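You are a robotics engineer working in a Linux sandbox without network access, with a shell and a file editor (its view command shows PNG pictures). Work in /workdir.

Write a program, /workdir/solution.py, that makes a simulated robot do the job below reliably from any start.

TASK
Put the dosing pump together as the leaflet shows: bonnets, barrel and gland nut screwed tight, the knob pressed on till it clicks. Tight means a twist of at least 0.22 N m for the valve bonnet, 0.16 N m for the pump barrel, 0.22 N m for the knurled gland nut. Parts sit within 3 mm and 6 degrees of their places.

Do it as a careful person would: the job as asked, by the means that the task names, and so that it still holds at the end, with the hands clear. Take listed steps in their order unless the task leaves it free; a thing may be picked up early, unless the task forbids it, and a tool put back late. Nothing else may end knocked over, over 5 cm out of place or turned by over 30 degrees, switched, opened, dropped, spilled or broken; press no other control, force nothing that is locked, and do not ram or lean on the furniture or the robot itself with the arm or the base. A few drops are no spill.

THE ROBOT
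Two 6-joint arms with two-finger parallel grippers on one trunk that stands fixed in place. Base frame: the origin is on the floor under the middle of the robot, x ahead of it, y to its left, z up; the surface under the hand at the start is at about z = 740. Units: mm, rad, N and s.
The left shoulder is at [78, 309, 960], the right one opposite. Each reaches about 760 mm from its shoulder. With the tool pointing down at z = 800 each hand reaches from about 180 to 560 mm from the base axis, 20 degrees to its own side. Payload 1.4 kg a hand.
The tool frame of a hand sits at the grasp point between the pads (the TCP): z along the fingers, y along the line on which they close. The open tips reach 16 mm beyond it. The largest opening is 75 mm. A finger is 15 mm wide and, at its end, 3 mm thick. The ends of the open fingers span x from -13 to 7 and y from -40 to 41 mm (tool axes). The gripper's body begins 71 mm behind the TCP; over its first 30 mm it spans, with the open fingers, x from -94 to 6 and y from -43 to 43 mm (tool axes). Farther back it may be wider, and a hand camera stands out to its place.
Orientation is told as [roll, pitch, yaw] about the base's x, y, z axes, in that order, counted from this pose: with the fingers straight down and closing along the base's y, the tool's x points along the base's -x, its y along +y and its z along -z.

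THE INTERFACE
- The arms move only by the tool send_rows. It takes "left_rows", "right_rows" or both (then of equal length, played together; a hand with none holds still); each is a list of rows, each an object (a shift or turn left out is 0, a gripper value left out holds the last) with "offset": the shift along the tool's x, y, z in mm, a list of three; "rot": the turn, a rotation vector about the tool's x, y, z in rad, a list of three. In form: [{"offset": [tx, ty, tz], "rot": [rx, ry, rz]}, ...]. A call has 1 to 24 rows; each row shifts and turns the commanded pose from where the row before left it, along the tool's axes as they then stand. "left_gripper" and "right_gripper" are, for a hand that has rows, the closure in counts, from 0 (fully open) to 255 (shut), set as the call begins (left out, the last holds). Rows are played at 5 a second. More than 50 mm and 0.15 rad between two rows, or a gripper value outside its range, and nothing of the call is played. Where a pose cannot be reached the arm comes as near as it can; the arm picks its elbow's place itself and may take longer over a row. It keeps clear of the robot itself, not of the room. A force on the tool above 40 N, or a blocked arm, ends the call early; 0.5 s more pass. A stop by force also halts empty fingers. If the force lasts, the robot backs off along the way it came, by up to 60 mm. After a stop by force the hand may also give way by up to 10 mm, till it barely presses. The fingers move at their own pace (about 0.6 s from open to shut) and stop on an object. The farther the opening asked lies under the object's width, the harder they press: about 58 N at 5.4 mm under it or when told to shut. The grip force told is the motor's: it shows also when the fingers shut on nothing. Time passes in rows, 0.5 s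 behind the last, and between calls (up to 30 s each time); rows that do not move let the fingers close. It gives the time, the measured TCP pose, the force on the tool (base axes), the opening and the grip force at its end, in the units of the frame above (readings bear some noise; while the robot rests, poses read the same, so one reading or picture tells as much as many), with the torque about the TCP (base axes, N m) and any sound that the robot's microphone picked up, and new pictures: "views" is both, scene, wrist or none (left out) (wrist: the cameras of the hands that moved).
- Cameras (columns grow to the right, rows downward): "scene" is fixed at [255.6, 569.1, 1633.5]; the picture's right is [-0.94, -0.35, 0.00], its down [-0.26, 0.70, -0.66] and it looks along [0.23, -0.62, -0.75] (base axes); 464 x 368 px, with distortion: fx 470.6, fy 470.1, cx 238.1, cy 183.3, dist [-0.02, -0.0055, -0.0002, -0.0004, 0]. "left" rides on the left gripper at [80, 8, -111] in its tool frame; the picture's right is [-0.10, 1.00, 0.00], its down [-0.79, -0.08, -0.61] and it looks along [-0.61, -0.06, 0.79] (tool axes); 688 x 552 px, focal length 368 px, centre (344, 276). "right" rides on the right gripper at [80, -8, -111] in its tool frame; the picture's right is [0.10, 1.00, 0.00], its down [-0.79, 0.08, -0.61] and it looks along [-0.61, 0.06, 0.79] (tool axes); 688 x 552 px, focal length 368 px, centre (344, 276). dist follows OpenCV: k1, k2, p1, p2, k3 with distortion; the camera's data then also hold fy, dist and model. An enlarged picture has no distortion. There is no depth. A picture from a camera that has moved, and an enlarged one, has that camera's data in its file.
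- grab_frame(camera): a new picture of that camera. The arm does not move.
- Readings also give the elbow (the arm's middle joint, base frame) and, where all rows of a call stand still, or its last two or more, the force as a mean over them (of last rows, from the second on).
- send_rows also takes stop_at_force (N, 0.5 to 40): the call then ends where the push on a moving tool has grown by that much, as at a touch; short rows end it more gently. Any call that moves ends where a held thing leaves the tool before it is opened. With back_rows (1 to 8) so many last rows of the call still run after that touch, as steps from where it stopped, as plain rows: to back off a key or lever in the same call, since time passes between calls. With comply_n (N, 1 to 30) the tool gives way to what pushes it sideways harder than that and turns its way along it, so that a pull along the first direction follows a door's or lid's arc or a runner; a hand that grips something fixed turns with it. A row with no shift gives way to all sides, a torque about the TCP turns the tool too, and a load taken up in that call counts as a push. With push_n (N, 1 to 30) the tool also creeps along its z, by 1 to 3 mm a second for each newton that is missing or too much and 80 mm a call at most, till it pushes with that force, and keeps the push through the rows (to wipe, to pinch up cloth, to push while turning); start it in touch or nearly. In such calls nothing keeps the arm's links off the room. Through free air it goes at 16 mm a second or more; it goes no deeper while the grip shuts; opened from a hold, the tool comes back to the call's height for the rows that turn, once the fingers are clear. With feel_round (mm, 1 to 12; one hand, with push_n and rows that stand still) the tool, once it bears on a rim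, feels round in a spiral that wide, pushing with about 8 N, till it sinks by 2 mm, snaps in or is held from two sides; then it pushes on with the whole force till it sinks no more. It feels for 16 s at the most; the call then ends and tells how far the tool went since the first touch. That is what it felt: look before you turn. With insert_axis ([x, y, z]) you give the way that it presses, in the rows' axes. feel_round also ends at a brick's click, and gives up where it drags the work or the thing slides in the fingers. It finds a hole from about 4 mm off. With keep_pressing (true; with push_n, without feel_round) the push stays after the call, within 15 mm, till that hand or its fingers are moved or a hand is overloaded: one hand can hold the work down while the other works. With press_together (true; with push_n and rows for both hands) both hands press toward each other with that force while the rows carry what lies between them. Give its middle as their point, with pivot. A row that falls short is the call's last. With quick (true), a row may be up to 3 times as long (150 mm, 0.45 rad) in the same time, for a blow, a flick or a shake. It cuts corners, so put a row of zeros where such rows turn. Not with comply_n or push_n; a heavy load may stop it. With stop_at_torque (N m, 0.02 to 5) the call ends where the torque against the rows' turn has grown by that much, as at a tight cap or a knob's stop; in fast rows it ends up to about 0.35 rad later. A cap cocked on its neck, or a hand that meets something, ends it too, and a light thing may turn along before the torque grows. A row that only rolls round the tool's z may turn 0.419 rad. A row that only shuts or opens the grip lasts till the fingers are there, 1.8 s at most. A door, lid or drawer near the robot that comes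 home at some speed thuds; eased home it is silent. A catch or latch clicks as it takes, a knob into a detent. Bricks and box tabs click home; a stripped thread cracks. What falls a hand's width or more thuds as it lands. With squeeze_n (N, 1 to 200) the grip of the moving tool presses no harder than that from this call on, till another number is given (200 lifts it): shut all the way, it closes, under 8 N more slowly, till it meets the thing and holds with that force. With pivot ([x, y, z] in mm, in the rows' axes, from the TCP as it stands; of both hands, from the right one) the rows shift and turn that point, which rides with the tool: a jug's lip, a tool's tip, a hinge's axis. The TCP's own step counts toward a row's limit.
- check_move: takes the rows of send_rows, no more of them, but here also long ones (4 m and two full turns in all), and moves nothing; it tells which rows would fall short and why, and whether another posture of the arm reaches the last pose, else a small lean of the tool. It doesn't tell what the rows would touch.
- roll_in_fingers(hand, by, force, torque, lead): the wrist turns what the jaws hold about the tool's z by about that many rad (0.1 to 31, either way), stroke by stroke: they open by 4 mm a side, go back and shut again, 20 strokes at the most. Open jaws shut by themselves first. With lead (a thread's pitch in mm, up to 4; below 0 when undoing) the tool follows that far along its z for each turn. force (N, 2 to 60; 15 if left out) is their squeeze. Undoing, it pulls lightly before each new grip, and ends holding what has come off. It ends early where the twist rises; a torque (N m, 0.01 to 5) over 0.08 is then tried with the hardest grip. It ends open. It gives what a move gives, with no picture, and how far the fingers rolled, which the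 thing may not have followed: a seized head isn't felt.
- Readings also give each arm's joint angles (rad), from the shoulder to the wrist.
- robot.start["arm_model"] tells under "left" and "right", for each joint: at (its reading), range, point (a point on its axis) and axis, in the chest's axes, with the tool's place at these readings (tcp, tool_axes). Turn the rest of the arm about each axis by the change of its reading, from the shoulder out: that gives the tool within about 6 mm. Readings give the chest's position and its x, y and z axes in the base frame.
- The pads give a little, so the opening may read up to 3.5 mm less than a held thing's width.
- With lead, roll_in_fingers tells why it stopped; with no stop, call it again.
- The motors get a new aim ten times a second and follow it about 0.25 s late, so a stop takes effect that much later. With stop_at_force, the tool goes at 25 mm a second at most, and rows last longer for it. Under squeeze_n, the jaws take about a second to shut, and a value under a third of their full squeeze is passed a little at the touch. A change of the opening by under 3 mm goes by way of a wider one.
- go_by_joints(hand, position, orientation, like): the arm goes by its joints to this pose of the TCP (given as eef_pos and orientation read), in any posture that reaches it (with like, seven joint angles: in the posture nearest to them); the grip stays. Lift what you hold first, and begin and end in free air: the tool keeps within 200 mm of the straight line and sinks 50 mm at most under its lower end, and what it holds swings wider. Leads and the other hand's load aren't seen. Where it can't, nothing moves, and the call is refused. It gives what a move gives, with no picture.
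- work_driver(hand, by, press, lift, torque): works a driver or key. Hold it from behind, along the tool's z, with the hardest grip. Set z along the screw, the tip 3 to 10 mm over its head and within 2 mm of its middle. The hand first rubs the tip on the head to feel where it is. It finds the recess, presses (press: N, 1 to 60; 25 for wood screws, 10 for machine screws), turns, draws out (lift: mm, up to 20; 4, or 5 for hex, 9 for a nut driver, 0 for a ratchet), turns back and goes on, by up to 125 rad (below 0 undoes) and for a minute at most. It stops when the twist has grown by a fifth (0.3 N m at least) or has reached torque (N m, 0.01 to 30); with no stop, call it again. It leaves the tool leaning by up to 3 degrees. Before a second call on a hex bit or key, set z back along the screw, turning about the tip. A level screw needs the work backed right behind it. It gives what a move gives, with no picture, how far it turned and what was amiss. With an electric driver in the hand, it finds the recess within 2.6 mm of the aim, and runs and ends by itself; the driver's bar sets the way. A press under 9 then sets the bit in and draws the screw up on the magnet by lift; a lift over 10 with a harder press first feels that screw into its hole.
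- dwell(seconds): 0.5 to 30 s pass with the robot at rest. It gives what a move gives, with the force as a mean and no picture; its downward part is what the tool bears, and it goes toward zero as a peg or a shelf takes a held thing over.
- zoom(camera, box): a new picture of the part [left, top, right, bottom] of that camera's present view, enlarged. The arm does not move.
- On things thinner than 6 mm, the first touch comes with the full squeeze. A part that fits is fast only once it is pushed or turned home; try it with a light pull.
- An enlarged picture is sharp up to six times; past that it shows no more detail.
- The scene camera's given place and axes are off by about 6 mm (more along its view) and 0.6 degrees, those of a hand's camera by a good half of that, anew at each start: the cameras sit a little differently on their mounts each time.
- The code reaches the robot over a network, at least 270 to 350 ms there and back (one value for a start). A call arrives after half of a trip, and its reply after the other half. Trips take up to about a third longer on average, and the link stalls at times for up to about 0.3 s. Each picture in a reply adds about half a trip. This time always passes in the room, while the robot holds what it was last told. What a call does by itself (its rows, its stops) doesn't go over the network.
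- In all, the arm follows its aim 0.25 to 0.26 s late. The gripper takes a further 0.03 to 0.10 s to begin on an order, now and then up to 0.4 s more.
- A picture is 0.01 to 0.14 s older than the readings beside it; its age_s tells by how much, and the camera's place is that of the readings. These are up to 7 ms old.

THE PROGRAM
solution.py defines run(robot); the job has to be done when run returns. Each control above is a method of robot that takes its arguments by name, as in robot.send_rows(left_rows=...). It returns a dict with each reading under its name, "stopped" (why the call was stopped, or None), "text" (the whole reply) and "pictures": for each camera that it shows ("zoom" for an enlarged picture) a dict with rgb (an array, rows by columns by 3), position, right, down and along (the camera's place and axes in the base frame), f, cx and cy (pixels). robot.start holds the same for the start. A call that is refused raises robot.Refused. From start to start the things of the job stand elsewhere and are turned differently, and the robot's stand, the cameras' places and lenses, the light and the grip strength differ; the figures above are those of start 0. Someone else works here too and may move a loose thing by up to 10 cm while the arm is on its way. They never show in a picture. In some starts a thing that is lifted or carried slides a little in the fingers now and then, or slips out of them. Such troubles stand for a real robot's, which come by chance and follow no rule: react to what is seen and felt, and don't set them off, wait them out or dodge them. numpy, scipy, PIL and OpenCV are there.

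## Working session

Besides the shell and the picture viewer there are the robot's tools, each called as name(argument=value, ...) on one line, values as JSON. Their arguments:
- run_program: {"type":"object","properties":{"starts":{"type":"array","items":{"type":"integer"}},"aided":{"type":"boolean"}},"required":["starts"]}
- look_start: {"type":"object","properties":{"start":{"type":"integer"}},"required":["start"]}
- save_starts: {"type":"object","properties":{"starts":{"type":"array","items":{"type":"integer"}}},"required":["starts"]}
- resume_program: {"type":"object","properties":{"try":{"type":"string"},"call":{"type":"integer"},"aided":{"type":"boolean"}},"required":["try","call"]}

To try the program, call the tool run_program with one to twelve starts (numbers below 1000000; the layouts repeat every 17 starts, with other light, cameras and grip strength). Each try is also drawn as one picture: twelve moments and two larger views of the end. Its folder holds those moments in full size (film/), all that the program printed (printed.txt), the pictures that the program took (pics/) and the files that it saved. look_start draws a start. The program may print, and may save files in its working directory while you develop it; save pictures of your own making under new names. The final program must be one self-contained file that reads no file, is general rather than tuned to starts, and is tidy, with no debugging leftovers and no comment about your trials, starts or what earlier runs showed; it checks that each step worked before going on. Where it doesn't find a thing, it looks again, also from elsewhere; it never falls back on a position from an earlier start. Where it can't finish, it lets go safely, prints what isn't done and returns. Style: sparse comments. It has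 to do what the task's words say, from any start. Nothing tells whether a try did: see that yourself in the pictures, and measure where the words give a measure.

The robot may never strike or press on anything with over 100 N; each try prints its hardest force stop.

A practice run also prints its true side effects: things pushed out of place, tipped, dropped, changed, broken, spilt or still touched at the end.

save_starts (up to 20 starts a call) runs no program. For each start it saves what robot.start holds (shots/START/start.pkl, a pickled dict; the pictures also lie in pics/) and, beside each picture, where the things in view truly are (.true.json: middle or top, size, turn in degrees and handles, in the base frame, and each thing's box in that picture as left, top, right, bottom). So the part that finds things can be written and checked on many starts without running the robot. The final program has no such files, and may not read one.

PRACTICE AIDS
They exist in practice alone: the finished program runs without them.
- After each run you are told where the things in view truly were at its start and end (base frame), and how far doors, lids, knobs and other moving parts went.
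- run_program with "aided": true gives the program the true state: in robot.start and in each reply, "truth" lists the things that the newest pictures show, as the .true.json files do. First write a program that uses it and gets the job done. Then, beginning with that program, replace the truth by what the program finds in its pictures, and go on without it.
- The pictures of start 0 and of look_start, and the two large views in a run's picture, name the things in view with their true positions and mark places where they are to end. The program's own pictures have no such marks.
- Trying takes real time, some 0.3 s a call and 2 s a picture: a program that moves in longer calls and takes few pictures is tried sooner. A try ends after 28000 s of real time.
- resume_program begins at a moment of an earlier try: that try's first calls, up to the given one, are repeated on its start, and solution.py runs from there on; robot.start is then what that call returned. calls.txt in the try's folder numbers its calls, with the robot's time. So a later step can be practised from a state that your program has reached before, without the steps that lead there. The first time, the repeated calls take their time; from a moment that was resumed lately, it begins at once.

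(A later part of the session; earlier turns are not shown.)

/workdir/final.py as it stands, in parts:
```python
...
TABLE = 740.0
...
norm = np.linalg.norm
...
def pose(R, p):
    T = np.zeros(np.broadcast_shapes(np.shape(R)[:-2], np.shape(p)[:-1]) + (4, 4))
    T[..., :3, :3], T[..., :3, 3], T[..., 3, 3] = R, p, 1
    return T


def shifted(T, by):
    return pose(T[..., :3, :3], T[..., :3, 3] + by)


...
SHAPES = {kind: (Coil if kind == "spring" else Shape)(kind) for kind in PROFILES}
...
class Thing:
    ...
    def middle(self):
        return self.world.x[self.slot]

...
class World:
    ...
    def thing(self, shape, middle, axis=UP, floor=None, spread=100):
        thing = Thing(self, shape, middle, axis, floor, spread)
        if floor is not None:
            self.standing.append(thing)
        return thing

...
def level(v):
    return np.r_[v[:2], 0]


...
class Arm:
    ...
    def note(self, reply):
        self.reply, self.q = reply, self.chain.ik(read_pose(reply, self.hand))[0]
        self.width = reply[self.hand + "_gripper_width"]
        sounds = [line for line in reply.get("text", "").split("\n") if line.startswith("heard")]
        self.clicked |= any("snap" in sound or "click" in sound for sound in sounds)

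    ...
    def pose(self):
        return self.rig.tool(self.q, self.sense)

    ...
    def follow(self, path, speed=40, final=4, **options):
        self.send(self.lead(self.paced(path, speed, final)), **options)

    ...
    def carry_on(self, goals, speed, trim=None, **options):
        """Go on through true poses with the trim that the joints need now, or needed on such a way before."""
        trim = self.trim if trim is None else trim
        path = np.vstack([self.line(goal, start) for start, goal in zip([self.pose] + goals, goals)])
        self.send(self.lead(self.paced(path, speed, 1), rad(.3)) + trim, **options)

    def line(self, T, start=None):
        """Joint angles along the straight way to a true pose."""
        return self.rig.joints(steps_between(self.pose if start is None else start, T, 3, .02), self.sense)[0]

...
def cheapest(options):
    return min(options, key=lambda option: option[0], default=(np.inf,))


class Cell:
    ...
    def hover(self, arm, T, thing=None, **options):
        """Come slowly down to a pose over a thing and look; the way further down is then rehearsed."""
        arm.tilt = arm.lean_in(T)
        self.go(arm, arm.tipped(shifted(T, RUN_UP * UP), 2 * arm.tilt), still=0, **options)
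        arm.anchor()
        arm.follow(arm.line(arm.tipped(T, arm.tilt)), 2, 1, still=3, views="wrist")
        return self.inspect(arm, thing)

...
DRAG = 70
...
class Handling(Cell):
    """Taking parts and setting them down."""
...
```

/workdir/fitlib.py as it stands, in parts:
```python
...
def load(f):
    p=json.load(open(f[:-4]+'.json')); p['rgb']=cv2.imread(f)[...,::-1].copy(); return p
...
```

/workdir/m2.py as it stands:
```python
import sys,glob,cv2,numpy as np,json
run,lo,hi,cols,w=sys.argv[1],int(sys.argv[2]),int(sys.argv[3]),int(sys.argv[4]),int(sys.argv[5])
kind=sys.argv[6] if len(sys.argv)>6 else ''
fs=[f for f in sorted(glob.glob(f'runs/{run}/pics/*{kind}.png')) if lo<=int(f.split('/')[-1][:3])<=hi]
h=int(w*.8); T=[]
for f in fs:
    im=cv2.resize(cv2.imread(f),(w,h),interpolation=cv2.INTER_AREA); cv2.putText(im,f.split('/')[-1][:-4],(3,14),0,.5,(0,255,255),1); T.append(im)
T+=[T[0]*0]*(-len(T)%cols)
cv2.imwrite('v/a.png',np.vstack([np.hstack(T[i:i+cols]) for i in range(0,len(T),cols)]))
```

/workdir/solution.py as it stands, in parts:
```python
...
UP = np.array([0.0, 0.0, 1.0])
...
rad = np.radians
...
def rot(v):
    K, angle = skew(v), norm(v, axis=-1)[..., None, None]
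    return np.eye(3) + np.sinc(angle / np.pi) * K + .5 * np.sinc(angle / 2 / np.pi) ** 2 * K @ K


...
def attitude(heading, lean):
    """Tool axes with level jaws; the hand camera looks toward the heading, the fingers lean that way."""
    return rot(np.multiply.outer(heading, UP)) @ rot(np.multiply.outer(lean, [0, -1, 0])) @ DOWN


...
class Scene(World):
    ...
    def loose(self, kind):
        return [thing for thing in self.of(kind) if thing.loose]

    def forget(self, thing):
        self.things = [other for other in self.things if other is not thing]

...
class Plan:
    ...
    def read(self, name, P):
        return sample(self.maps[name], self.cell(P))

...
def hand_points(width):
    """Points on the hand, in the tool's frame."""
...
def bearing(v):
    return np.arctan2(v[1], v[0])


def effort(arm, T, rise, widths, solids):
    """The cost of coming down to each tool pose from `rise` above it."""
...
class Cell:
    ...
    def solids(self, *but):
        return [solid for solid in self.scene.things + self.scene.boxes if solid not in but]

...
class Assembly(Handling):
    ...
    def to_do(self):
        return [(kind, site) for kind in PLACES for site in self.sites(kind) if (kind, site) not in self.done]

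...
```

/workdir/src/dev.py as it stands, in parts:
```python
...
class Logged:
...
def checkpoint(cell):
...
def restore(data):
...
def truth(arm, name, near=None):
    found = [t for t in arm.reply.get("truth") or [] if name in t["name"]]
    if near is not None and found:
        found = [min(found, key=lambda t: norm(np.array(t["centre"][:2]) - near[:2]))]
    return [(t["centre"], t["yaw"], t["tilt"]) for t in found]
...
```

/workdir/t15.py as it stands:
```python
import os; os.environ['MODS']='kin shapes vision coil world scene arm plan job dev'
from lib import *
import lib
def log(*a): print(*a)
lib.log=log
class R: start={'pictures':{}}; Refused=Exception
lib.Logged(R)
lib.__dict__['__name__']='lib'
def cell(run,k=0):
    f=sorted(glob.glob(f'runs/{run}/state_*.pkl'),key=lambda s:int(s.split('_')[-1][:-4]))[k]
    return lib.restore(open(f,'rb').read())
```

```bash
cd /workdir && cat build.sh && cat ex13.py && ls src && cat src/dev*.py 2>/dev/null | head -120; grep -ln "drag" ex*.py t*.py; sed -n 133,175p solution.py; sed -n 503,512p solution.py; grep -l "can't be reached" runs/*/log.txt
```

```text
#!/bin/bash
cd /workdir; cat src/{kin,shapes,vision,coil,world,scene,arm,plan,job,dev}.py $1 > solution.py
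if [ -n "$2" ]; then echo "STATE = base64.b64decode('$(base64 -w0 $2)')" >> solution.py; else echo "STATE = None" >> solution.py; fi
python -m py_compile solution.py
def run(robot):
    robot = Logged(robot); t0 = time.time()
    try:
        c = restore(STATE) if STATE else Assembly(robot)
        try:
            c.work() if STATE else c.assemble()
        except (Trouble, Hopeless) as trouble:
            log("GIVE UP", trouble)
        c.withdraw()
        print("left:", [k for k, _ in c.to_do()])
    except Exception:
        log(traceback.format_exc())
        print(traceback.format_exc()[-100:])
    finally:
        log("CPU", time.process_time(), time.time() - t0, __import__("resource").getrusage(0).ru_maxrss // 1000)
        robot.save()
arm.py
coil.py
dev.py
ex0.py
head.py
job.py
kin.py
plan.py
scene.py
shapes.py
tail.py
vision.py
world.py
import pickle, time, traceback, os
np.set_printoptions(precision=2, suppress=True, linewidth=200)
DUMPS, ROBOT, LIMIT = [], [], 3200


def log(*a):
    with open("log.txt", "a") as f:
        print(len(ROBOT[0].log) - 1, *["%.2f" % x if isinstance(x, (float, np.floating)) else x for x in a], file=f)


class Logged:
    def __init__(self, robot):
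        self.robot, self.start, self.Refused, self.log = robot, robot.start, robot.Refused, []
        self.keep("start", {}, robot.start)
        ROBOT.append(self)

    def keep(self, name, kw, r):
        e = {k: v for k, v in r.items() if k != "pictures"}
        e["pictures"] = {c: dict({k: v for k, v in p.items() if k != "rgb"}, jpg=cv2.imencode(".jpg", p["rgb"][..., ::-1], [1, 97, cv2.IMWRITE_JPEG_SAMPLING_FACTOR, cv2.IMWRITE_JPEG_SAMPLING_FACTOR_444])[1]) for c, p in (r.get("pictures") or {}).items()}
        self.log.append((name, kw, e))

    def count(self):
        return len(self.log) - 1

    def save(self):
        pickle.dump(DUMPS, open("dumps.pkl", "wb"))
        pickle.dump(self.log, open("log.pkl", "wb"))

    def __getattr__(self, name):
        def call(**kw):
            r = getattr(self.robot, name)(**kw)
            self.keep(name, kw, r)
            assert r.get("t", 0) < LIMIT, "time cap"
            return r
        return call


def _observe(self, arm, look, *a, _plain=Cell.observe, **kw):
    i = len(ROBOT[0].log) - 1
    _plain(self, arm, look, *a, **kw)
    seen = [t for t, _ in look.sights]
    DUMPS.append(dict(i=i, hand=arm.hand, C=look.camera, M=arm.rig.mount, width=arm.width, table=look.view.table,
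                      load=arm.load and (arm.load.shape.kind, *arm.load[1:]), boxes=[(b.T, b.half) for b in self.scene.boxes], errors=arm.rig.errors.copy(),
                      things=[(t.kind, t.middle.copy(), t.axis, t in seen) for t in self.scene.things], wobble=look.wobble))
Cell.observe = _observe


import io, zlib, base64


def _named():
    g = globals()
    named = {k: v for k, v in g.items() if isinstance(v, type) and v.__module__ == __name__}
    named.update({"shape:" + k: v for k, v in SHAPES.items()}, UP=UP, WOBBLE=Rig.WOBBLE, STRAINED=Rig.STRAINED, robot=ROBOT[0])
    return named


def checkpoint(cell):
    ids = {id(v): k for k, v in _named().items()}
    class P(pickle.Pickler):
        def persistent_id(self, o):
            return "view" if isinstance(o, View) else ids.get(id(o))
    for arm in cell.arms:
        arm.reply = {k: v for k, v in arm.reply.items() if k != "pictures"}
    f = io.BytesIO()
    P(f).dump((cell, ROBOT[0].count(), {k: v for k, v in ROBOT[0].start.items() if k != "pictures"},
               {c: dict(p, rgb=p["rgb"] * 0) for c, p in ROBOT[0].start["pictures"].items()}))
    open("state_%d.pkl" % ROBOT[0].count(), "wb").write(zlib.compress(f.getvalue()))
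    log("CHECKPOINT")


def restore(data):
    named = _named()
    class U(pickle.Unpickler):
        def persistent_load(self, k):
            return named.get(k)
    cell, n, start, pictures = U(io.BytesIO(zlib.decompress(data))).load()
    ROBOT[0].start = dict(start, pictures=pictures)
    ROBOT[0].log = [("skip", {}, {"pictures": {}})] * n + ROBOT[0].log[:1]
    return cell


def truth(arm, name, near=None):
    found = [t for t in arm.reply.get("truth") or [] if name in t["name"]]
    if near is not None and found:
        found = [min(found, key=lambda t: norm(np.array(t["centre"][:2]) - near[:2]))]
    return [(t["centre"], t["yaw"], t["tilt"]) for t in found]
Hold.__new__.__defaults__ = (0,)


# Outlines of the round parts: radius, height, strength of the rim there, strength of the wall that follows.
PROFILES = {
    "seat": [(4.5, 0, .5, 0), (5.7, 0, .4, 0), (7.2, 2.8, .3, 1), (7, 8, 0, 0), (14.05, 8, 1, 1), (14.1, 16.45, 1, 0),
             (13.5, 17, 0, 0), (6.1, 17, 1, 0), (4.5, 15, .7, 0)],
    "poppet": [(0, 0, 0, 0), (2.5, 0, .5, 0), (3.75, 1.6, .5, 1), (3.95, 14, 0, 0), (9.3, 13.9, 1, 1), (9.45, 22.95, 1, 0),
               (3.9, 23, .3, 1), (3.95, 28, .3, 1), (2.6, 30, .5, 0), (0, 30, 0, 0)],
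    "spring": [(5.3, 0, 0, 0), (6.9, 0, 0, 0), (6.9, 16, 0, 0), (5.3, 16, 0, 0)],
    "ring": [(13.8, .65, .5, 0), (15, 0, 0, 0), (19.4, .1, 1, 1), (19.5, 7.15, 1, 0), (19, 7.8, 0, 0), (14.75, 7.8, .3, 0),
             (13.5, 6.3, 1, 0)],
    "bush": [(6.4, 1.9, .5, 0), (8.3, 0, .3, 0), (14, 0, 0, 0), (15.8, 1.6, .5, 1), (15.9, 6.9, 0, 0),
             (18.95, 6.9, 1, 1), (19, 14.95, 1, 0), (6.4, 14.95, 1, 0)],
    "knob": [(0, 12, 0, 0), (6, 12, 0, 0), (6, 0, 1, 0), (12.8, .7, 1, 1), (12.8, 19, .7, 1), (10.95, 22, 1, 0), (0, 22, 0, 0)],
    "nut": [(20.6, 0, .5, 0), (25.05, .3, .3, .3), (25.3, 23.35, .5, 0), (24.1, 25, 1, 0), (8.65, 25, 1, 0),
            (9.1, 22.2, .4, 0), (20, 22, 0, 0)],
    "barrel": [(16.5, 0, 0, 0), (25.45, .1, .3, .3), (25.3, 21, .4, 0), (20, 24.6, 1, .5), (20, 65.7, .7, 0),
               (19, 68, 0, 0), (20, 69.8, .5, 0), (19, 72, 0, 0), (20, 73.8, .5, 0), (19, 76, 0, 0), (20, 77.8, .7, 0),
               (18.6, 79.9, 0, 0), (17.8, 79.9, 1, 0), (16.6, 77.5, 1, 0)],
    "bonnet": [(17, 0, .3, 0), (21.1, 0, .4, .3), (20.7, 23.3, .3, 0), (14.5, 26.3, 1, .5), (14.55, 49.4, 1, 0),
               (13.05, 51.55, .7, 0), (6.05, 51.55, .3, .3), (6.75, 60, 0, .3), (6.95, 64.6, .3, 1), (6, 69.1, 1, 0),
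               (3.8, 69.1, 1, 0), (4, 40, 0, 0)],
    "piston": [(0, 0, 0, 0), (15, 0, 0, 0), (15.95, 2, 1, 1), (15.8, 8.3, 1, 1), (15.8, 10.6, 1, 1), (15.85, 19.2, 1, 0),
               (15.5, 20, 0, 0), (5.8, 20, 0, .7), (5.85, 103, .5, 0), (4.4, 105, .5, 0), (0, 105, 0, 0)],
    "rod": [(0, 0, 0, 0), (5.85, 0, 0, .7), (5.85, 14, 1, 0), (4.4, 16, 1, 0), (0, 16, 0, 0)],
    "port": [(7.6, 0, 0, 0), (14.5, 0, 0, 0), (16.1, 2, .3, 0), (14.5, 4, 0, 0), (16.1, 6, .4, 0), (14.5, 8, 0, 0),
             (16.1, 10, .4, 0), (14.5, 12, 0, 0), (16, 14, .7, 0), (14.55, 16, 1, 0), (9, 16, 1, 0), (7.45, 14.25, 1, 0)],
    "boss": [(5, 0, 0, 0), (20.1, .45, .3, 0), (18.5, 2.5, 0, 0), (20.05, 4.55, .4, 0), (18.5, 6.5, 0, 0),
             (20, 8.55, .4, 0), (18.5, 10.5, 0, 0), (20, 12.55, .7, 0), (18.6, 14.1, .5, 0), (13, 14, .5, .5), (13, 17.9, 1, 0),
             (11.4, 20.05, 1, 0), (4.85, 20, 1, 0)],
}
PAINT = {"seat": "white", "bush": "white", "piston": "white", "poppet": "red", "ring": "yellow", "knob": "black",
         "spring": "sparkle"}


class Shape:
    """A part that is round about its z axis, and what it shows to an eye in its x-z plane."""
    GRID = 0.1

    def __init__(self, kind):
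        self.kind, self.paint = kind, PAINT.get(kind, "grey")
        self.profile = np.array(PROFILES[kind], float)
        self.radius, self.height = self.profile[:, :2].max(0)


# Sections of a finger: tool z, near and far tool x, thickness.
FINGER = np.array([(15, 6, -6, 3), (0, 7, -18, 4.6), (-20, 7, -34, 8), (-36, 7, -46, 14.5), (-52, 8, -60, 24),
                   (-70, 8, -70, 24)])


def finger_edges(width):
    near, far = np.array([5.8, 0, 14.9]), np.array([-5.85, 0, 14.9])
    lines = [(near + [0, 2.9, 0], [7, 4.55, 0], 20), (near, near + [0, 2.9, 0], 4), (near, far, 12),
runs/018_start2/log.txt
runs/020_start2/log.txt
runs/021_start30/log.txt
runs/026_start15/log.txt
runs/027_start15/log.txt
runs/028_start24/log.txt
runs/030_start33/log.txt
runs/031_start37/log.txt
runs/031_start39/log.txt
runs/032_start42/log.txt
```

```bash
cd /workdir && sed -n 1626,1862p solution.py; grep -n "def drag" -A24 src/job.py src/plan.py
```

```text
LIKELY, CERTAIN = .72, 1.05
FLAT = np.array([[np.cos(a), np.sin(a), 0] for a in np.arange(12) * np.pi / 12])


def cheapest(options):
    return min(options, key=lambda option: option[0], default=(np.inf,))


class Cell:
    """Both arms over the table: moving about and looking."""

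    def __init__(self, robot):
        self.scene = Scene()
        self.arms = [Arm(robot, self.scene, hand) for hand in ("right", "left")]
        self.parked, self.sweeps, self.fixtures = set(), 0, []

    @property
    def carrier(self):
        return next((arm for arm in self.arms if arm.load is not None), None)

    def solids(self, *but):
        return [solid for solid in self.scene.things + self.scene.boxes if solid not in but]

    def go(self, arm, T, **options):
        for other in self.arms:
            if other is not arm:
                self.park(other)
        self.parked.discard(arm)
        arm.follow(route(arm, T, self.solids(), options.get("opening", round(arm.width))), **options)

    def park(self, arm):
        if arm not in self.parked:
            arm.follow(route(arm, pose(attitude(arm.side * 1.1, .1), [200, 570 * arm.side, 990]), self.solids(), 40))
            self.parked.add(arm)

    def look_from(self, arm, T):
        self.go(arm, T, still=4, views="wrist", **{"opening": 75} if arm.load is None else {})
        picture = arm.reply["pictures"][arm.hand]
        if arm.rig.finger_mount is arm.rig.told_mount and arm.load is None:
            arm.find_fingers()
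        return arm.develop(picture)

    def sweep(self):
        """Arms and poses that show the whole table, from other places each time."""
        swing, self.sweeps = (0, 13, -9)[self.sweeps % 3], self.sweeps + 1
        for arm in self.arms:
            for distance, angle, height, lean, turn in SURVEY:
                a = rad(angle + swing) * arm.side
                place = np.r_[arm.chain.base + distance * np.array([np.cos(a), np.sin(a)]), height]
                T = pose(attitude(a + rad(turn) * arm.side, rad(lean)), place)
                if clearances(T, hand_points(75), self.solids()).min() > 15:
                    yield arm, T

    def viewpoints(self, place, pitch, count, *used):
        """Arms and poses that show a place from about that far off the vertical, each along a new line of sight."""
        turn, more, distance = np.array(list(product(np.arange(-3, 4) * .4, rad([0, 10, 20, 30, 40]), (230, 280, 330)))).T
        options, used = [], list(used)
        for arm in [self.carrier] if self.carrier else self.arms:
            heading = bearing(place[:2] - arm.chain.base) + turn
            R = attitude(heading, pitch + more - rad(16 if arm.load is None else 8))
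            rays = attitude(heading, pitch + more)[..., 2]
            T = pose(R, place - distance[:, None] * rays - R @ arm.rig.mount[:3, 3])
            cost = strain(arm, T)[1] + 3 * crowding(T, outline(arm, 75), self.solids()) + 3 * more + distance / 300
            cost += .5 * np.abs(turn) + .8 * (arm in self.parked) + 5 * screened(T @ arm.rig.mount, place, self.solids())
            options += zip(cost, rays, [arm] * len(T), T)
        for cost, ray, arm, T in sorted(options, key=lambda option: option[0]):
            if count and np.isfinite(cost) and all(ray @ other < .93 for other in used):
                count, used = count - 1, used + [ray]
                yield arm, T

    def survey(self):
        looks = []
        while self.scene.pump is None:
            if self.sweeps == 3:
                raise Hopeless("the pump's body can't be found")
            looks = []
            for arm, T in self.sweep():
                with suppress(Trouble):
                    looks.append(self.look_from(arm, T))
            self.scene.make_sense(looks)
        for place in self.scene.glints(looks):
            if len(self.scene.of("spring")) < 2:
                with suppress(Trouble):
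                    self.seek_spring(place)

    def coil_at(self, place, axes, *used):
        """The spring near a place, if there is one, and the line of sight to it."""
        for arm, T in self.viewpoints(place, rad(12), 1, *used):
            self.observe(arm, self.look_from(arm, T))
            look = arm.close_up(place[None], 30)
            C, hint = look.camera, Thing(World(), SHAPES["spring"], place, UP, None, 1)
            middle, clear = apply(inv(C), place), self.scene.unhidden(look, hint, -8)
            sight = fit_coil(look.view, middle, axes @ C[:3, :3], 14, lambda P: clear(P - middle))
            sight = fit_coil(look.view, sight.middle, sight.axis, 2, lambda P: clear(P - middle))
            if sight.score > LEAST["spring"] and all(norm(apply(C, sight.middle) - t.middle) > 10 for t in self.scene.things):
                return self.scene.settle(look, sight), C[:3, :3] @ unit(sight.middle)
        return None, None

    def seek_spring(self, place):
        """A coil looks the same when mirrored along the line of sight: one that seems to lie gets a second look."""
        if any(norm(level(spring.middle - place)) < 12 for spring in self.scene.of("spring")):
            return None
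        spring, ray = self.coil_at(place, np.vstack([UP, FLAT]))
        if spring is not None and spring.axis is not UP:
            self.scene.forget(spring)
            axes = np.array([spring.axis, spring.axis - 2 * ray * (ray @ spring.axis)])
            second = self.coil_at(spring.middle.copy(), axes, ray)[0]
            if second is not None:
                return second
            self.scene.things.append(spring)
        return spring

    def spot(self, arm, shape, places):
        """The best sight of a part that enlarged pictures give at any of these places."""
        best = Find(0, None, None, None, None)
        for place in places:
            look = arm.close_up(place[None], shape.size + 14)
            value, sight = self.scene.recognise(look, Thing(World(), shape, place, UP, None, 1))
            place = apply(look.camera, sight.middle)
            possible = self.scene.vacant(look, place, shape) and self.scene.in_workspace(place)
            if value > best.value and possible and not self.scene.belied(look, sight):
                best = Find(value, look, sight, place, look.camera[:3, :3] @ sight.axis)
            if best.value > CERTAIN:
                break
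        return best

    def confirm(self, first):
        """Add a part that plainly stands there, or that shows alike from two sides; tells whether it is added."""
        shape, finds = first.sight.shape, [first]
        if first.value > CERTAIN and first.axis[2] > .97:
            return self.scene.settle(first.look, first.sight)
        for arm, T in self.viewpoints(first.place, rad(18), 3, unit(first.place - first.look.camera[:3, 3])):
            self.observe(arm, self.look_from(arm, T))
            new = self.spot(arm, shape, [first.place])
            if new.value < .6 or first.value + new.value < 2 * LIKELY:
                break
            for old in finds:
                alike = abs(old.axis @ new.axis) if shape.kind == "ring" else old.axis @ new.axis
                if alike > .93 and norm(old.place - new.place) < 20:
                    thing = self.scene.settle(new.look, new.sight)
                    self.scene.see(old.look, thing, old.sight)
                    self.scene.solve()
                    return thing
            finds.append(new)

    def search(self, kind, near=None):
        """Look for a loose part round a place, behind the pump and all over the table; tells whether it is found."""
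        round_it = () if near is None else self.viewpoints(np.r_[near[:2], TABLE + 10], rad(10), 3)
        behind = (view for place in self.scene.nooks() for view in self.viewpoints(place, rad(10), 1))
        refuted = []

        def fresh(places):
            return [place for place in places if all(norm(place - other) > 12 for other in refuted)]

        for arm, T in chain(round_it, behind, self.sweep()):
            look = self.look_from(arm, T)
            self.observe(arm, look)
            if kind == "spring":
                places = fresh(self.scene.glints([look])[:3])
                if any(self.seek_spring(place) for place in places):
                    return True
                refuted += places
                continue
            best = self.spot(arm, SHAPES[kind], fresh(self.scene.strays(look, SHAPES[kind], False))[:2])
            if best.value < CERTAIN:
                fallen = self.spot(arm, SHAPES[kind], fresh(self.scene.strays(look, SHAPES[kind], True))[:4])
                best = max(best, fallen, key=lambda find: find.value)
            if best.value > LIKELY and sum(norm(best.place - place) < 30 for place in self.fixtures) < 2:
                if self.confirm(best):
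                    return True
                refuted.append(best.place)
        return False

    def observe(self, arm, look, strained=False):
        """Update the scene and the pose of the load from a picture, and follow parts that someone has moved."""
        if strained:
            look.spread = Rig.STRAINED
        look.shows_load = arm.load is not None and self.check_load(arm, look)
        self.scene.track(look)
        for thing in [] if strained else [t for t in self.scene.things if t.loose and t.axis is UP and t.kind != "spring"]:
            if not look.shows(thing) and self.scene.in_plain_view(look, thing):
                self.scene.forget(thing)
                places = [place for place in self.scene.strays(look, thing.shape, False) if norm(place - thing.middle) < 130]
                find = self.spot(arm, thing.shape, places[:3])
                if find.value > .95 and (find.axis[2] < .97 or self.scene.mismatch(look, thing, find.sight) > 60):
                    self.scene.settle(find.look, find.sight)
                    continue
                self.scene.things.append(thing)
                if find.value > .95:
                    self.scene.see(look, thing, find.sight)
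                    self.scene.solve()

    def check_load(self, arm, look):
        """Correct the load's pose in the fingers, also when it has slid; tells whether it is seen."""
        shape, middle, axis = arm.load
        M, view = arm.rig.mount, look.view

        def fit(middle, axis, slack):
            middle, axis = apply(inv(M), middle), axis @ M[:3, :3]
            if shape.kind == "spring":
                return fit_coil(view, middle, axis, 1.5 * slack)
            sight = view.reduced(140, 2).refine(shape, middle, axis, slack, depth=.02)
            return view.reduced(140, 5).refine(shape, sight.middle, sight.axis, .4, depth=.02)

        sight, least = fit(middle, axis, 2.5), LEAST.get(shape.kind, .5)
        if sight.score < least + .1 and shape.kind != "spring":
            slides = np.stack(np.meshgrid(np.arange(-10, 10.1), 0, np.arange(-6, 14.1)), -1).reshape(-1, 3)
            guesses = []
            for angle in rad(np.arange(-45, 46, 5)):
                R = rot([0, angle, 0])
                places = PINCH + R @ (middle - PINCH) + slides
                values = merit(shape, view.reduced(140, 1.3).scores(shape, apply(inv(M), places), R @ axis @ M[:3, :3], 120))
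                guesses.append((.06 * abs(angle) - values.max(), places[values.argmax()], R @ axis))
            slid = fit(*cheapest(guesses)[1:], 1.5)
            sight = slid if slid.score > max(sight.score, least) + .05 else sight
        R, ray = block_diag(M[:3, :3], M[:3, :3]), np.r_[sight.middle, 0, 0, 0]
        miss = np.r_[apply(M, sight.middle) - middle, M[:3, :3] @ sight.axis - axis]
        doubt = R @ (sight.covariance + .02 ** 2 * np.outer(ray, ray)) @ R.T
        if sight.score > least:
            prior, down = np.diag(np.r_[.8, .3, .8, .03, .01, .03] ** 2), np.r_[arm.pose[2, :3], 0, 0, 0]
            if miss @ np.linalg.solve(prior + doubt, miss) > 20:
                prior = np.diag(np.r_[2, .3, 2, .15, .01, .15] ** 2) + 4 ** 2 * np.outer(down, down)
            change = prior @ np.linalg.solve(prior + doubt, miss)
            arm.load = Load(shape, middle + change[:3], unit(axis + change[3:]))
        view.hide(shape, apply(inv(M), arm.load.middle), arm.load.axis @ M[:3, :3])
        return sight.score > least

    def inspect(self, arm, thing=None):
        """Look at a thing and at the load, enlarged if the last picture doesn't show them; gives the picture used."""
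        look, points = arm.glance(), []
        self.observe(arm, look)
        if thing in self.scene.things and not look.shows(thing):
            points.append(part_points(thing.shape, thing.middle, thing.axis))
        if arm.load is not None and not look.shows_load:
            points.append(apply(arm.pose, part_points(*arm.load)))
        if points:
            look = arm.close_up(np.vstack(points), 12)
src/job.py:483:    def drag(self, thing):
src/job.py-484-        """Draw a part that is too far off to grip nearer, with a fingertip on it; a hand rolled on its side reaches further."""
src/job.py-485-        options, top = [], np.r_[thing.middle[:2], thing.top]
src/job.py-486-        for arm, lean, roll, swerve in product(self.arms, rad(np.arange(44, 72, 2)), rad([-100, -80, 80, 100]), (0, .4, -.4)):
src/job.py-487-            heading = bearing(top[:2] - arm.chain.base)
src/job.py-488-            R, tips = attitude(heading, lean) @ rot(roll * UP), hand_points(0)[:12]
src/job.py-489-            tip = tips[(tips @ R[2]).argmin()]
src/job.py-490-            T, pull = pose(R, top + [2, 0, 0] @ rot(-heading * UP) - R @ tip), [-DRAG, 0, 0] @ rot(-(heading + swerve) * UP)
src/job.py-491-            cost = effort(arm, shifted(T, np.outer([0, .5, 1], pull) - 4 * UP), 25, [0], self.solids(thing)).max()
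src/job.py-492-            room = min(solid.distance(thing.middle + np.outer([.5, 1], pull)).min() for solid in self.solids(thing))
src/job.py-493-            options.append((cost + 2 * lean + abs(swerve) + 9 * ramp(room - thing.shape.radius, 20, 0), arm, T, pull))
src/job.py-494-        cost, arm, T, pull = cheapest(options)
src/job.py-495-        log("drag", thing.kind, cost, arm.hand, T[:3, 2], T[:3, 0], pull)
src/job.py-496-        if np.isfinite(cost):
src/job.py-497-            self.hover(arm, shifted(T, 25 * UP), thing, opening=0, squeeze_n=10)
src/job.py-498-            T = shifted(T, level(thing.middle - top))
src/job.py-499-            arm.carry_on([shifted(T, 6 * UP)], 3, still=2)
src/job.py-500-            log("  above", arm.pose[:3, 3] - T[:3, 3], truth(arm, thing.kind))
src/job.py-501-            arm.carry_on([T, shifted(T, -10 * UP), shifted(T, pull - 10 * UP)], 3, still=2)
src/job.py-502-            log("  dragged", arm.pose[:3, 3] - T[:3, 3] - pull, arm.reply[arm.hand + "_ft_force"], truth(arm, thing.kind))
src/job.py-503-            arm.follow(arm.line(shifted(arm.pose, 30 * UP)), 8, 4)
src/job.py-504-
src/job.py-505-    def put_away(self, arm):
src/job.py-506-        """Set the load down wherever that is easiest."""
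src/job.py-507-        for upright in (True, False):
```

```bash
cd /workdir && grep -A3 " drag " runs/*/log.txt | grep -v " inf " | cut -c1-230 | head -40; sed -n 78,112p runs/040_start117/calls.txt | tr '\n' ';'; python - <<'E'
import json,glob,numpy as np
for n in ['094_left','101_left','191_left','236_left','273_left','402_left','413_left']:
    j=json.load(open(f'/workdir/runs/040_start117/pics/{n}.json')); print(n,j)
E
cat t20.py
```

```text
runs/026_start15/log.txt:27 drag bush 4.25 right [ 0.82 -0.32 -0.47] [-0.43 -0.89 -0.15] [-65.24  25.36   0.  ]
runs/026_start15/log.txt-29       track bush 0.83 3 [ 1.11 -1.73  0.58]
runs/026_start15/log.txt-30   above [-0.31  0.03  7.  ] [([752.0, -570.0, 748.0], -82.0, 0)]
runs/026_start15/log.txt-32   dragged [ 9.06 -3.51 -3.19] [2.7, -1.4, -0.4] [([709.0, -550.0, 748.0], -82.0, 0)]
--
runs/027_start15/log.txt:339 drag bush 4.31 right [ 0.82 -0.32 -0.47] [ 0.28  0.95 -0.15] [-65.25  25.34   0.  ]
runs/027_start15/log.txt-341       track bush 0.85 6 [-1.09 -1.12  1.79]
runs/027_start15/log.txt-342   above [-2.82  0.58  1.1 ] [([752.0, -570.0, 748.0], -82.0, 0)]
runs/027_start15/log.txt-344   dragged [ 7.13 -1.63 -3.41] [2.9, -1.2, 0.2] [([703.0, -550.0, 748.0], -84.0, 0)]
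--
runs/028_start24/log.txt:363 drag ring 2.12 left [ 0.58 -0.38 -0.72] [-0.43 -0.89  0.12] [-58.61  38.28   0.  ]
runs/028_start24/log.txt-365       track barrel 0.21 15 [-0.83 -1.23 -1.5 ]
runs/028_start24/log.txt-365       track bonnet 0.67 7 [-0.02 -0.43  1.17]
runs/028_start24/log.txt-365       track boss 0.69 3 [ 0.32 -0.39  0.25]
78 288.0 s send_rows;79 290.4 s send_rows;80 292.1 s send_rows;81 293.5 s go_by_joints;82 294.9 s send_rows;83 300.7 s send_rows;84 302.5 s send_rows;85 308.2 s send_rows;86 310.6 s zoom;87 311.5 s zoom;88 312.2 s zoom;89 313.0 s zoom;90 318.2 s send_rows;91 319.1 s zoom;92 324.4 s send_rows;93 325.2 s zoom;94 327.7 s send_rows;95 333.4 s send_rows;96 334.3 s zoom;97 344.3 s send_rows;98 345.3 s go_by_joints;99 349.4 s send_rows;100 350.9 s zoom;101 353.1 s send_rows;102 354.4 s go_by_joints;103 358.7 s send_rows;104 361.8 s zoom;105 363.1 s zoom;106 364.2 s zoom;107 365.2 s zoom;108 369.7 s send_rows;109 370.5 s zoom;110 375.9 s send_rows;111 376.8 s zoom;112 387.1 s send_rows;094_left {'position': [555.0, 114.7, 811.9], 'right': [0.368, 0.9277, 0.0623], 'down': [0.0324, -0.0797, 0.9963], 'along': [0.9293, -0.3647, -0.0594], 'f': 368.3, 'cx': 344.0, 'cy': 276.0, 'age_s': 0.11}
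101_left {'position': [645.9, 41.3, 864.2], 'right': [-0.5425, 0.0517, -0.8385], 'down': [-0.3342, 0.9024, 0.2719], 'along': [0.7706, 0.4278, -0.4723], 'f': 368.3, 'cx': 344.0, 'cy': 276.0, 'age_s': 0.126}
191_left {'position': [634.1, 59.1, 832.3], 'right': [-0.3429, 0.3594, -0.8678], 'down': [-0.2474, 0.8567, 0.4526], 'along': [0.9062, 0.37, -0.2048], 'f': 368.3, 'cx': 344.0, 'cy': 276.0, 'age_s': 0.119}
236_left {'position': [633.7, 56.4, 831.7], 'right': [-0.3441, 0.3635, -0.8657], 'down': [-0.241, 0.857, 0.4556], 'along': [0.9075, 0.3655, -0.2073], 'f': 368.3, 'cx': 344.0, 'cy': 276.0, 'age_s': 0.105}
273_left {'position': [629.9, 47.4, 835.0], 'right': [-0.372, 0.3747, -0.8492], 'down': [-0.2153, 0.8551, 0.4717], 'along': [0.903, 0.3583, -0.2374], 'f': 368.3, 'cx': 344.0, 'cy': 276.0, 'age_s': 0.133}
402_left {'position': [626.1, 53.5, 840.8], 'right': [-0.4, 0.3834, -0.8325], 'down': [-0.2089, 0.8463, 0.4901], 'along': [0.8924, 0.3699, -0.2583], 'f': 368.3, 'cx': 344.0, 'cy': 276.0, 'age_s': 0.105}
413_left {'position': [642.8, 31.6, 867.1], 'right': [-0.529, 0.0649, -0.8461], 'down': [-0.3197, 0.9083, 0.2695], 'along': [0.7861, 0.4131, -0.4598], 'f': 368.3, 'cx': 344.0, 'cy': 276.0, 'age_s': 0.136}
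exec(open('t15.py').read())
import sys,time
lib.log=log=lambda *a:None
def fix(c):
    for b in c.scene.boxes: b.top=b.middle[2]+b.half[2]
    c.used=[]
    return c
rng=np.random.default_rng(1)
for run in sys.argv[1:]:
    fs=sorted(glob.glob(f'runs/{run}/state_*.pkl'),key=lambda s:int(s.split('_')[-1][:-4])); seen=set()
    for f in fs:
        c=fix(lib.restore(open(f,'rb').read()))
        if not c.to_do(): continue
        kind,site=c.to_do()[0]; key=(kind,round(site.middle[1],-1))
        if kind not in('bonnet','barrel','piston') or not c.scene.loose(kind) or key in seen: continue
        seen.add(key)
        others=[p for p in c.sites(kind) if p is not site and (kind,p) not in c.fitted]
        th=min(c.scene.loose(kind),key=lambda t:norm(t.middle-site.middle)-sum(norm(t.middle-p.middle) for p in others))
        def show(tag,th):
            t=time.time(); holds=list(c.holds(th,c.round_about(th))); cost,_=c.direct(holds,kind,site,th)
            if cost>3 and holds:
                w=c.relay(th,holds,site)
                if np.isinf(w[0]): print(run,tag,kind,'direct %.1f'%cost,'NO RELAY')
                else: print(run,tag,kind,'direct %.1f relay %.1f'%(cost,w[0]),w[2].round(),'tilt %.1f'%w[3],'edge %.0f'%-sample(c.scene.mat,Plan.cell(w[2][None]))[0],'%.0fs'%(time.time()-t),flush=True)
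        show('up',th)
        if kind=='bonnet' and others:
            c.scene.forget(th)
            for _ in range(50):
                p=th.middle+np.r_[rng.normal(0,55,2),0]; tilt=LYING[kind]; p[2]=TABLE+th.shape.rest(tilt); ax=rot(rng.random()*6.28*UP)@[np.sin(tilt),0,np.cos(tilt)]
                if min(s.distance(part_points(th.shape,p,ax)).min() for s in c.solids())>0 and c.scene.in_workspace(p,0): break
            t2=Thing(World(),th.shape,p,ax,None,1); c.scene.things.append(t2); show('lying',t2)
```

```bash
cd /workdir && cat > ex21.py <<'E'
def _drag(self, thing, _plain=Handling.drag):
    checkpoint(self)
    carry = Arm.carry_on
    def seen(arm, goals, *a, **kw):
        for g in goals[:2]:
            carry(arm, [g], *a, **dict(kw, views="wrist"))
            log("   at", arm.pose[:3, 3] - g[:3, 3], arm.reply[arm.hand + "_ft_force"], np.degrees(arm.q), truth(arm, thing.kind, thing.middle))
        if len(goals) > 2:
            for f in (.15, .3, 1):
                g = shifted(goals[1], f * (goals[2][:3, 3] - goals[1][:3, 3]))
                carry(arm, [g], *a, **dict(kw, views="wrist"))
                log("   at", arm.pose[:3, 3] - g[:3, 3], arm.reply[arm.hand + "_ft_force"], np.degrees(arm.q), truth(arm, thing.kind, thing.middle))
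    Arm.carry_on = seen
    _plain(self, thing)
    Arm.carry_on = carry
    raise RuntimeError("done")
Handling.drag = _drag
E
cat ex13.py >> ex21.py; ./build.sh ex21.py
```

```text
(no output)
```

run_program(starts=[117], aided=true)

```text
start 117: the program ran to its end; ended at 1538 s after 458 calls; force stops 0; side effects: none; picture: runs/041_start117/film.png
truly, at the start (base frame, mm): valve seat middle [690.0, 67.0, 748.0], turned 177.0 degrees; poppet middle [659.0, -3.0, 755.0], turned 8.0 degrees; valve spring middle [494.0, -43.0, 748.0], turned -142.0 degrees; valve seat middle [400.0, -149.0, 748.0], turned 126.0 degrees; poppet middle [365.0, -53.0, 755.0], turned -175.0 degrees; valve spring middle [476.0, -128.0, 748.0], turned -105.0 degrees; seal ring middle [646.0, -187.0, 744.0], turned -156.0 degrees; piston middle [649.0, -400.0, 792.0], turned 70.0 degrees; guide bush middle [752.0, -570.0, 748.0], turned -82.0 degrees; valve bonnet middle [505.0, 239.0, 775.0], turned 0.0 degrees; valve bonnet middle [357.0, -233.0, 775.0], turned 99.0 degrees; pump barrel middle [415.0, -517.0, 780.0], turned 169.0 degrees; knurled gland nut middle [493.0, -492.0, 752.0], turned -96.0 degrees; rod knob middle [540.0, -415.0, 751.0], turned -138.0 degrees
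truly, at the end (base frame, mm): valve seat middle [535.0, -122.0, 796.0], turned 138.0 degrees; poppet middle [536.0, -122.0, 806.0], turned 6.0 degrees; valve spring middle [537.0, -121.0, 822.0], turned 172.0 degrees; valve seat middle [535.0, -278.0, 796.0], turned 104.0 degrees; poppet middle [536.0, -278.0, 806.0], turned 147.0 degrees; valve spring middle [537.0, -279.0, 822.0], turned -102.0 degrees; seal ring middle [535.0, -200.0, 798.0], turned -153.0 degrees; piston middle [536.0, -199.0, 854.0], turned 93.0 degrees; guide bush middle [697.0, -550.0, 748.0], turned -76.0 degrees; valve bonnet middle [535.0, -122.0, 818.0], turned -59.0 degrees; valve bonnet middle [535.0, -278.0, 818.0], turned 80.0 degrees; pump barrel middle [535.0, -200.0, 823.0], turned -150.0 degrees; knurled gland nut middle [493.0, -492.0, 752.0], turned -96.0 degrees; rod knob middle [540.0, -415.0, 751.0], turned -138.0 degrees; leaflet middle [850.0, -274.0, 873.0], turned -92.0 degrees
^^^^^^^
  File "solution.py", line 2551, in _drag
    raise RuntimeError("done")
RuntimeError: done
```

```bash
cd /workdir && cp bak/final2.py solution.py && sed -n 58,79p runs/040_start117/calls.txt | tr '\n' ';'; echo; ls runs/041_start117/*.pkl | tr '\n' ' '; grep -n "CHECKPOINT\|TROUBLE\|STEP" runs/041_start117/log.txt | head -8; grep -A14 " drag " runs/041_start117/log.txt | cut -c1-200; cat t15.py; cat > t21.py <<'E'
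exec(open('t15.py').read())
lib.log=log=lambda *a:None
fs=sorted(glob.glob('runs/041_start117/state_*.pkl'),key=lambda s:int(s.split('_')[-1][:-4]))
c=lib.restore(open(fs[1],'rb').read()); print(fs[1],c.to_do()[0][0],[t.middle for t in c.scene.loose('seat')])
th=c.scene.loose('seat')[0]; c.scene.forget(th); arm=c.arms[1]
top=np.array([766,87,757.]); heading=bearing(top[:2]-arm.chain.base)
for roll in (-120,-100,-80,80,100,120):
  row=[]
  for lean in range(56,80,2):
    R,tips=attitude(heading,rad(lean))@rot(rad(roll)*UP),hand_points(0)[:12]; tip=tips[(tips@R[2]).argmin()]
    b=np.arange(-30,50,2.)
    T=pose(R,top+np.outer(b,[np.cos(heading),np.sin(heading),0])-R@tip) if 0 else np.array([pose(R,top+x*np.array([np.cos(heading),np.sin(heading),0])-R@tip) for x in b])
    e=effort(arm,shifted(T,-4*UP),25,[0],c.solids()); row.append((lean,b[np.isfinite(e)].max() if np.isfinite(e).any() else None))
  print(roll,[(a,None if b is None else int(b)) for a,b in row])
E
OMP_NUM_THREADS=1 timeout 100 python t21.py
```

```text
58 213.2 s go_by_joints;59 217.3 s send_rows;60 221.9 s send_rows;61 225.8 s send_rows;62 227.1 s send_rows;63 228.7 s send_rows;64 231.6 s send_rows;65 245.2 s send_rows;66 246.8 s send_rows;67 252.4 s send_rows;68 253.5 s go_by_joints;69 257.3 s send_rows;70 258.1 s zoom;71 260.6 s send_rows;72 265.5 s go_by_joints;73 270.2 s send_rows;74 271.2 s go_by_joints;75 275.3 s send_rows;76 278.8 s send_rows;77 282.3 s send_rows;78 288.0 s send_rows;79 290.4 s send_rows;
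runs/041_start117/dumps.pkl runs/041_start117/log.pkl runs/041_start117/state_108.pkl runs/041_start117/state_122.pkl runs/041_start117/state_136.pkl runs/041_start117/state_151.pkl runs/041_start117/state_168.pkl runs/041_start117/state_261.pkl runs/041_start117/state_27.pkl runs/041_start117/state_336.pkl runs/041_start117/state_356.pkl runs/041_start117/state_428.pkl runs/041_start117/state_447.pkl runs/041_start117/state_448.pkl runs/041_start117/state_94.pkl 45:27 CHECKPOINT
179:94 CHECKPOINT
217:108 CHECKPOINT
240:122 CHECKPOINT
278:136 CHECKPOINT
307:151 CHECKPOINT
355:168 CHECKPOINT
474:261 CHECKPOINT
448 drag bush 4.43 right [ 0.82 -0.32 -0.47] [-0.44 -0.89 -0.15] [-65.17  25.55   0.  ]
451       track bush 0.87 3 [ 0.59 -0.76  0.72]
452    at [ 0.14 -1.57  3.65] [-5.2, 1.3, 2.2] [-16.38  84.63  40.08 -10.1   95.41 -77.76] [([752.0, -570.0, 748.0], -82.0, 0)]
452   above [ 0.14 -1.57  9.65] [([752.0, -570.0, 748.0], -82.0, 0)]
453    at [2.14 0.45 2.15] [-4.9, 1.3, 1.0] [-16.14  86.64  37.47  -9.28  95.57 -77.64] [([752.0, -570.0, 748.0], -82.0, 0)]
454    at [2.42 0.67 7.31] [-3.9, 0.9, 1.7] [-16.18  87.52  37.2  -10.4   95.54 -77.75] [([753.0, -570.0, 748.0], -82.0, 0)]
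455    at [ 4.   -1.86  6.47] [5.7, -1.0, -0.2] [-16.24  84.06  45.21 -15.84  95.79 -77.82] [([749.0, -568.0, 748.0], -81.0, 0)]
456    at [ 1.74 -1.25  6.34] [4.5, -0.7, -0.6] [-16.17  79.93  54.01 -20.25  95.54 -77.75] [([738.0, -565.0, 748.0], -80.0, 0)]
457    at [ 3.44 -2.91  6.51] [3.5, -1.0, 0.9] [-15.88  69.59  76.9  -32.21  95.46 -77.1 ] [([698.0, -550.0, 748.0], -76.0, 0)]
457   dragged [ 3.44 -2.91 -3.49] [3.5, -1.0, 0.9] [([698.0, -550.0, 748.0], -76.0, 0)]
458 Traceback (most recent call last):
  File "solution.py", line 2558, in run
    c.work() if STATE else c.assemble()
                           ~~~~~~~~~~^^
  File "solution.py", line 2419, in assemble
import os; os.environ['MODS']='kin shapes vision coil world scene arm plan job dev'
from lib import *
import lib
def log(*a): print(*a)
lib.log=log
class R: start={'pictures':{}}; Refused=Exception
lib.Logged(R)
lib.__dict__['__name__']='lib'
def cell(run,k=0):
    f=sorted(glob.glob(f'runs/{run}/state_*.pkl'),key=lambda s:int(s.split('_')[-1][:-4]))[k]
    return lib.restore(open(f,'rb').read())
runs/041_start117/state_94.pkl seat [array([ 391.04, -146.06,  748.79])]
-120 [(56, None), (58, None), (60, None), (62, None), (64, None), (66, None), (68, None), (70, None), (72, None), (74, None), (76, None), (78, None)]
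-100 [(56, 4), (58, 8), (60, None), (62, None), (64, None), (66, None), (68, None), (70, None), (72, None), (74, None), (76, None), (78, None)]
-80 [(56, -4), (58, 0), (60, 4), (62, 8), (64, 12), (66, 14), (68, 16), (70, None), (72, None), (74, None), (76, None), (78, None)]
80 [(56, -4), (58, 0), (60, 4), (62, 8), (64, 10), (66, 14), (68, 16), (70, None), (72, None), (74, None), (76, None), (78, None)]
100 [(56, 4), (58, 8), (60, None), (62, None), (64, None), (66, None), (68, None), (70, None), (72, None), (74, None), (76, None), (78, None)]
120 [(56, None), (58, None), (60, None), (62, None), (64, None), (66, None), (68, None), (70, None), (72, None), (74, None), (76, None), (78, None)]
```

```bash
cd /workdir && cat > ex22.py <<'E'
def trial(self, thing, beyond):
    options, top = [], np.r_[thing.middle[:2], thing.top]
    for arm, lean, roll in product(self.arms[1:], rad(np.arange(44, 72, 2)), rad([-100, -80, 80, 100])):
        heading = bearing(top[:2] - arm.chain.base)
        R, tips = attitude(heading, lean) @ rot(roll * UP), hand_points(0)[:12]
        tip = tips[(tips @ R[2]).argmin()]
        T, pull = pose(R, top + [beyond, 0, 0] @ rot(-heading * UP) - R @ tip), [-DRAG, 0, 0] @ rot(-heading * UP)
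        cost = effort(arm, shifted(T, np.outer([0, .5, 1], pull) - 4 * UP), 25, [0], self.solids(thing)).max()
        options.append((cost + 2 * lean, arm, T, pull, lean, roll))
    cost, arm, T, pull, lean, roll = cheapest(options)
    log("drag", beyond, cost, np.degrees([lean, roll]))
    if np.isinf(cost):
        return 0
    self.hover(arm, shifted(T, 25 * UP), thing, opening=0, squeeze_n=10)
    T = shifted(T, level(thing.middle - top))
    log("  thing", thing.middle)
    seen = []
    for g in [shifted(T, 6 * UP), shifted(T, -10 * UP)] + [shifted(T, f * pull - 10 * UP) for f in (.1, .2, .3, .5)]:
        arm.carry_on([g], 3, still=2, views="wrist")
        seen += truth(arm, "seat", thing.middle)
        log("   at", arm.pose[:3, 3] - T[:3, 3], arm.reply[arm.hand + "_ft_force"], truth(arm, "seat", thing.middle))
    arm.follow(arm.line(shifted(arm.pose, 30 * UP)), 8, 4, views="wrist")
    log("   up", truth(arm, "seat", thing.middle))
    return norm(np.subtract(seen[0][0], truth(arm, "seat", thing.middle)[0][0]))


def run(robot):
    robot = Logged(robot); now = robot.start
    try:
        c = restore(STATE)
        for arm in c.arms:
            arm.note(now); arm.command = None
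        c.parked = {c.arms[0]}
        c.scene.forget(c.scene.loose("seat")[0])
        th = c.scene.thing(SHAPES["seat"], np.array([766, 87, 748.5]), UP, TABLE, 6); c.scene.things.append(th)
        for beyond in (2, 10, 15):
            if trial(c, th, beyond) > 12:
                break
    except Exception:
        log(traceback.format_exc())
    print(open("log.txt").read()[-3000:])
E
./build.sh ex22.py runs/041_start117/state_94.pkl
```

```text
(no output)
```

resume_program(try="040_start117", call=71, aided=true)

```text
start 117: the program ran to its end; ended at 293 s after 11 calls; force stops 0; side effects: none; picture: runs/042_start117/film.png
truly, at the start (base frame, mm): valve seat middle [690.0, 67.0, 748.0], turned 177.0 degrees; poppet middle [659.0, -3.0, 755.0], turned 8.0 degrees; valve spring middle [494.0, -43.0, 748.0], turned -142.0 degrees; valve seat middle [400.0, -149.0, 748.0], turned 126.0 degrees; poppet middle [365.0, -53.0, 755.0], turned -175.0 degrees; valve spring middle [476.0, -128.0, 748.0], turned -105.0 degrees; seal ring middle [646.0, -187.0, 744.0], turned -156.0 degrees; piston middle [649.0, -400.0, 792.0], turned 70.0 degrees; guide bush middle [752.0, -570.0, 748.0], turned -82.0 degrees; valve bonnet middle [505.0, 239.0, 775.0], turned 0.0 degrees; valve bonnet middle [357.0, -233.0, 775.0], turned 99.0 degrees; pump barrel middle [415.0, -517.0, 780.0], turned 169.0 degrees; knurled gland nut middle [493.0, -492.0, 752.0], turned -96.0 degrees; rod knob middle [540.0, -415.0, 751.0], turned -138.0 degrees
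truly, at the end (base frame, mm): valve seat middle [752.0, 101.0, 754.0], turned -124.0 degrees; poppet middle [659.0, -3.0, 755.0], turned 8.0 degrees; valve seat middle [535.0, -278.0, 796.0], turned 105.0 degrees; seal ring middle [646.0, -187.0, 744.0], turned -156.0 degrees; piston middle [649.0, -400.0, 792.0], turned 70.0 degrees; guide bush middle [752.0, -570.0, 748.0], turned -82.0 degrees; valve bonnet middle [505.0, 239.0, 775.0], turned 0.0 degrees; pump barrel middle [415.0, -517.0, 780.0], turned 169.0 degrees; knurled gland nut middle [493.0, -492.0, 752.0], turned -96.0 degrees; leaflet middle [850.0, -274.0, 873.0], turned -92.0 degrees
94 drag 2 4.52 [ 62. -80.]
98       track seat 0.79 6 [ 9.78  9.95 -0.27]
98   thing [758.84  97.98 748.19]
99    at [-1.    0.19  1.37] [4.8, -1.0, -2.0] [([768.0, 96.0, 748.0], 177.0, 0)]
100    at [ 1.61 -1.11 -3.05] [-4.7, 0.8, 1.6] [([768.0, 96.0, 748.0], 177.0, 0)]
101    at [-5.01  0.23 -5.24] [4.2, -1.2, 0.0] [([767.0, 97.0, 749.0], 178.0, 4)]
102    at [-11.41   5.38  -6.03] [3.1, -0.4, -0.1] [([764.0, 100.0, 750.0], -178.0, 30)]
103    at [-17.61   7.1   -8.11] [4.1, -0.3, 0.0] [([759.0, 100.0, 752.0], -174.0, 57)]
104    at [-37.78  10.97 -19.9 ] [2.7, -0.9, -1.9] [([752.0, 101.0, 754.0], -124.0, 90)]
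105    up [([752.0, 101.0, 754.0], -124.0, 90)]
```

```bash
cd /workdir && cp bak/final2.py solution.py; d=$(ls -dt runs/*/ | head -1); echo $d; grep -v track $d/log.txt | cut -c1-200; python m2.py $(basename $d) 0 999 8 250
```

```text
runs/042_start117/
94 drag 2 4.52 [ 62. -80.]
98   thing [758.84  97.98 748.19]
99    at [-1.    0.19  1.37] [4.8, -1.0, -2.0] [([768.0, 96.0, 748.0], 177.0, 0)]
100    at [ 1.61 -1.11 -3.05] [-4.7, 0.8, 1.6] [([768.0, 96.0, 748.0], 177.0, 0)]
101    at [-5.01  0.23 -5.24] [4.2, -1.2, 0.0] [([767.0, 97.0, 749.0], 178.0, 4)]
102    at [-11.41   5.38  -6.03] [3.1, -0.4, -0.1] [([764.0, 100.0, 750.0], -178.0, 30)]
103    at [-17.61   7.1   -8.11] [4.1, -0.3, 0.0] [([759.0, 100.0, 752.0], -174.0, 57)]
104    at [-37.78  10.97 -19.9 ] [2.7, -0.9, -1.9] [([752.0, 101.0, 754.0], -124.0, 90)]
105    up [([752.0, 101.0, 754.0], -124.0, 90)]
```

```bash
cd /workdir && sed -i 's/for beyond in (2, 10, 15)/for beyond in (11,)/; s/\[766, 87, 748.5\]/[759, 98, 748.5]/; s/(.1, .2, .3, .5)/(.15, .3, .5, 1)/' ex22.py && ./build.sh ex22.py runs/041_start117/state_94.pkl
```

```text
(no output)
```

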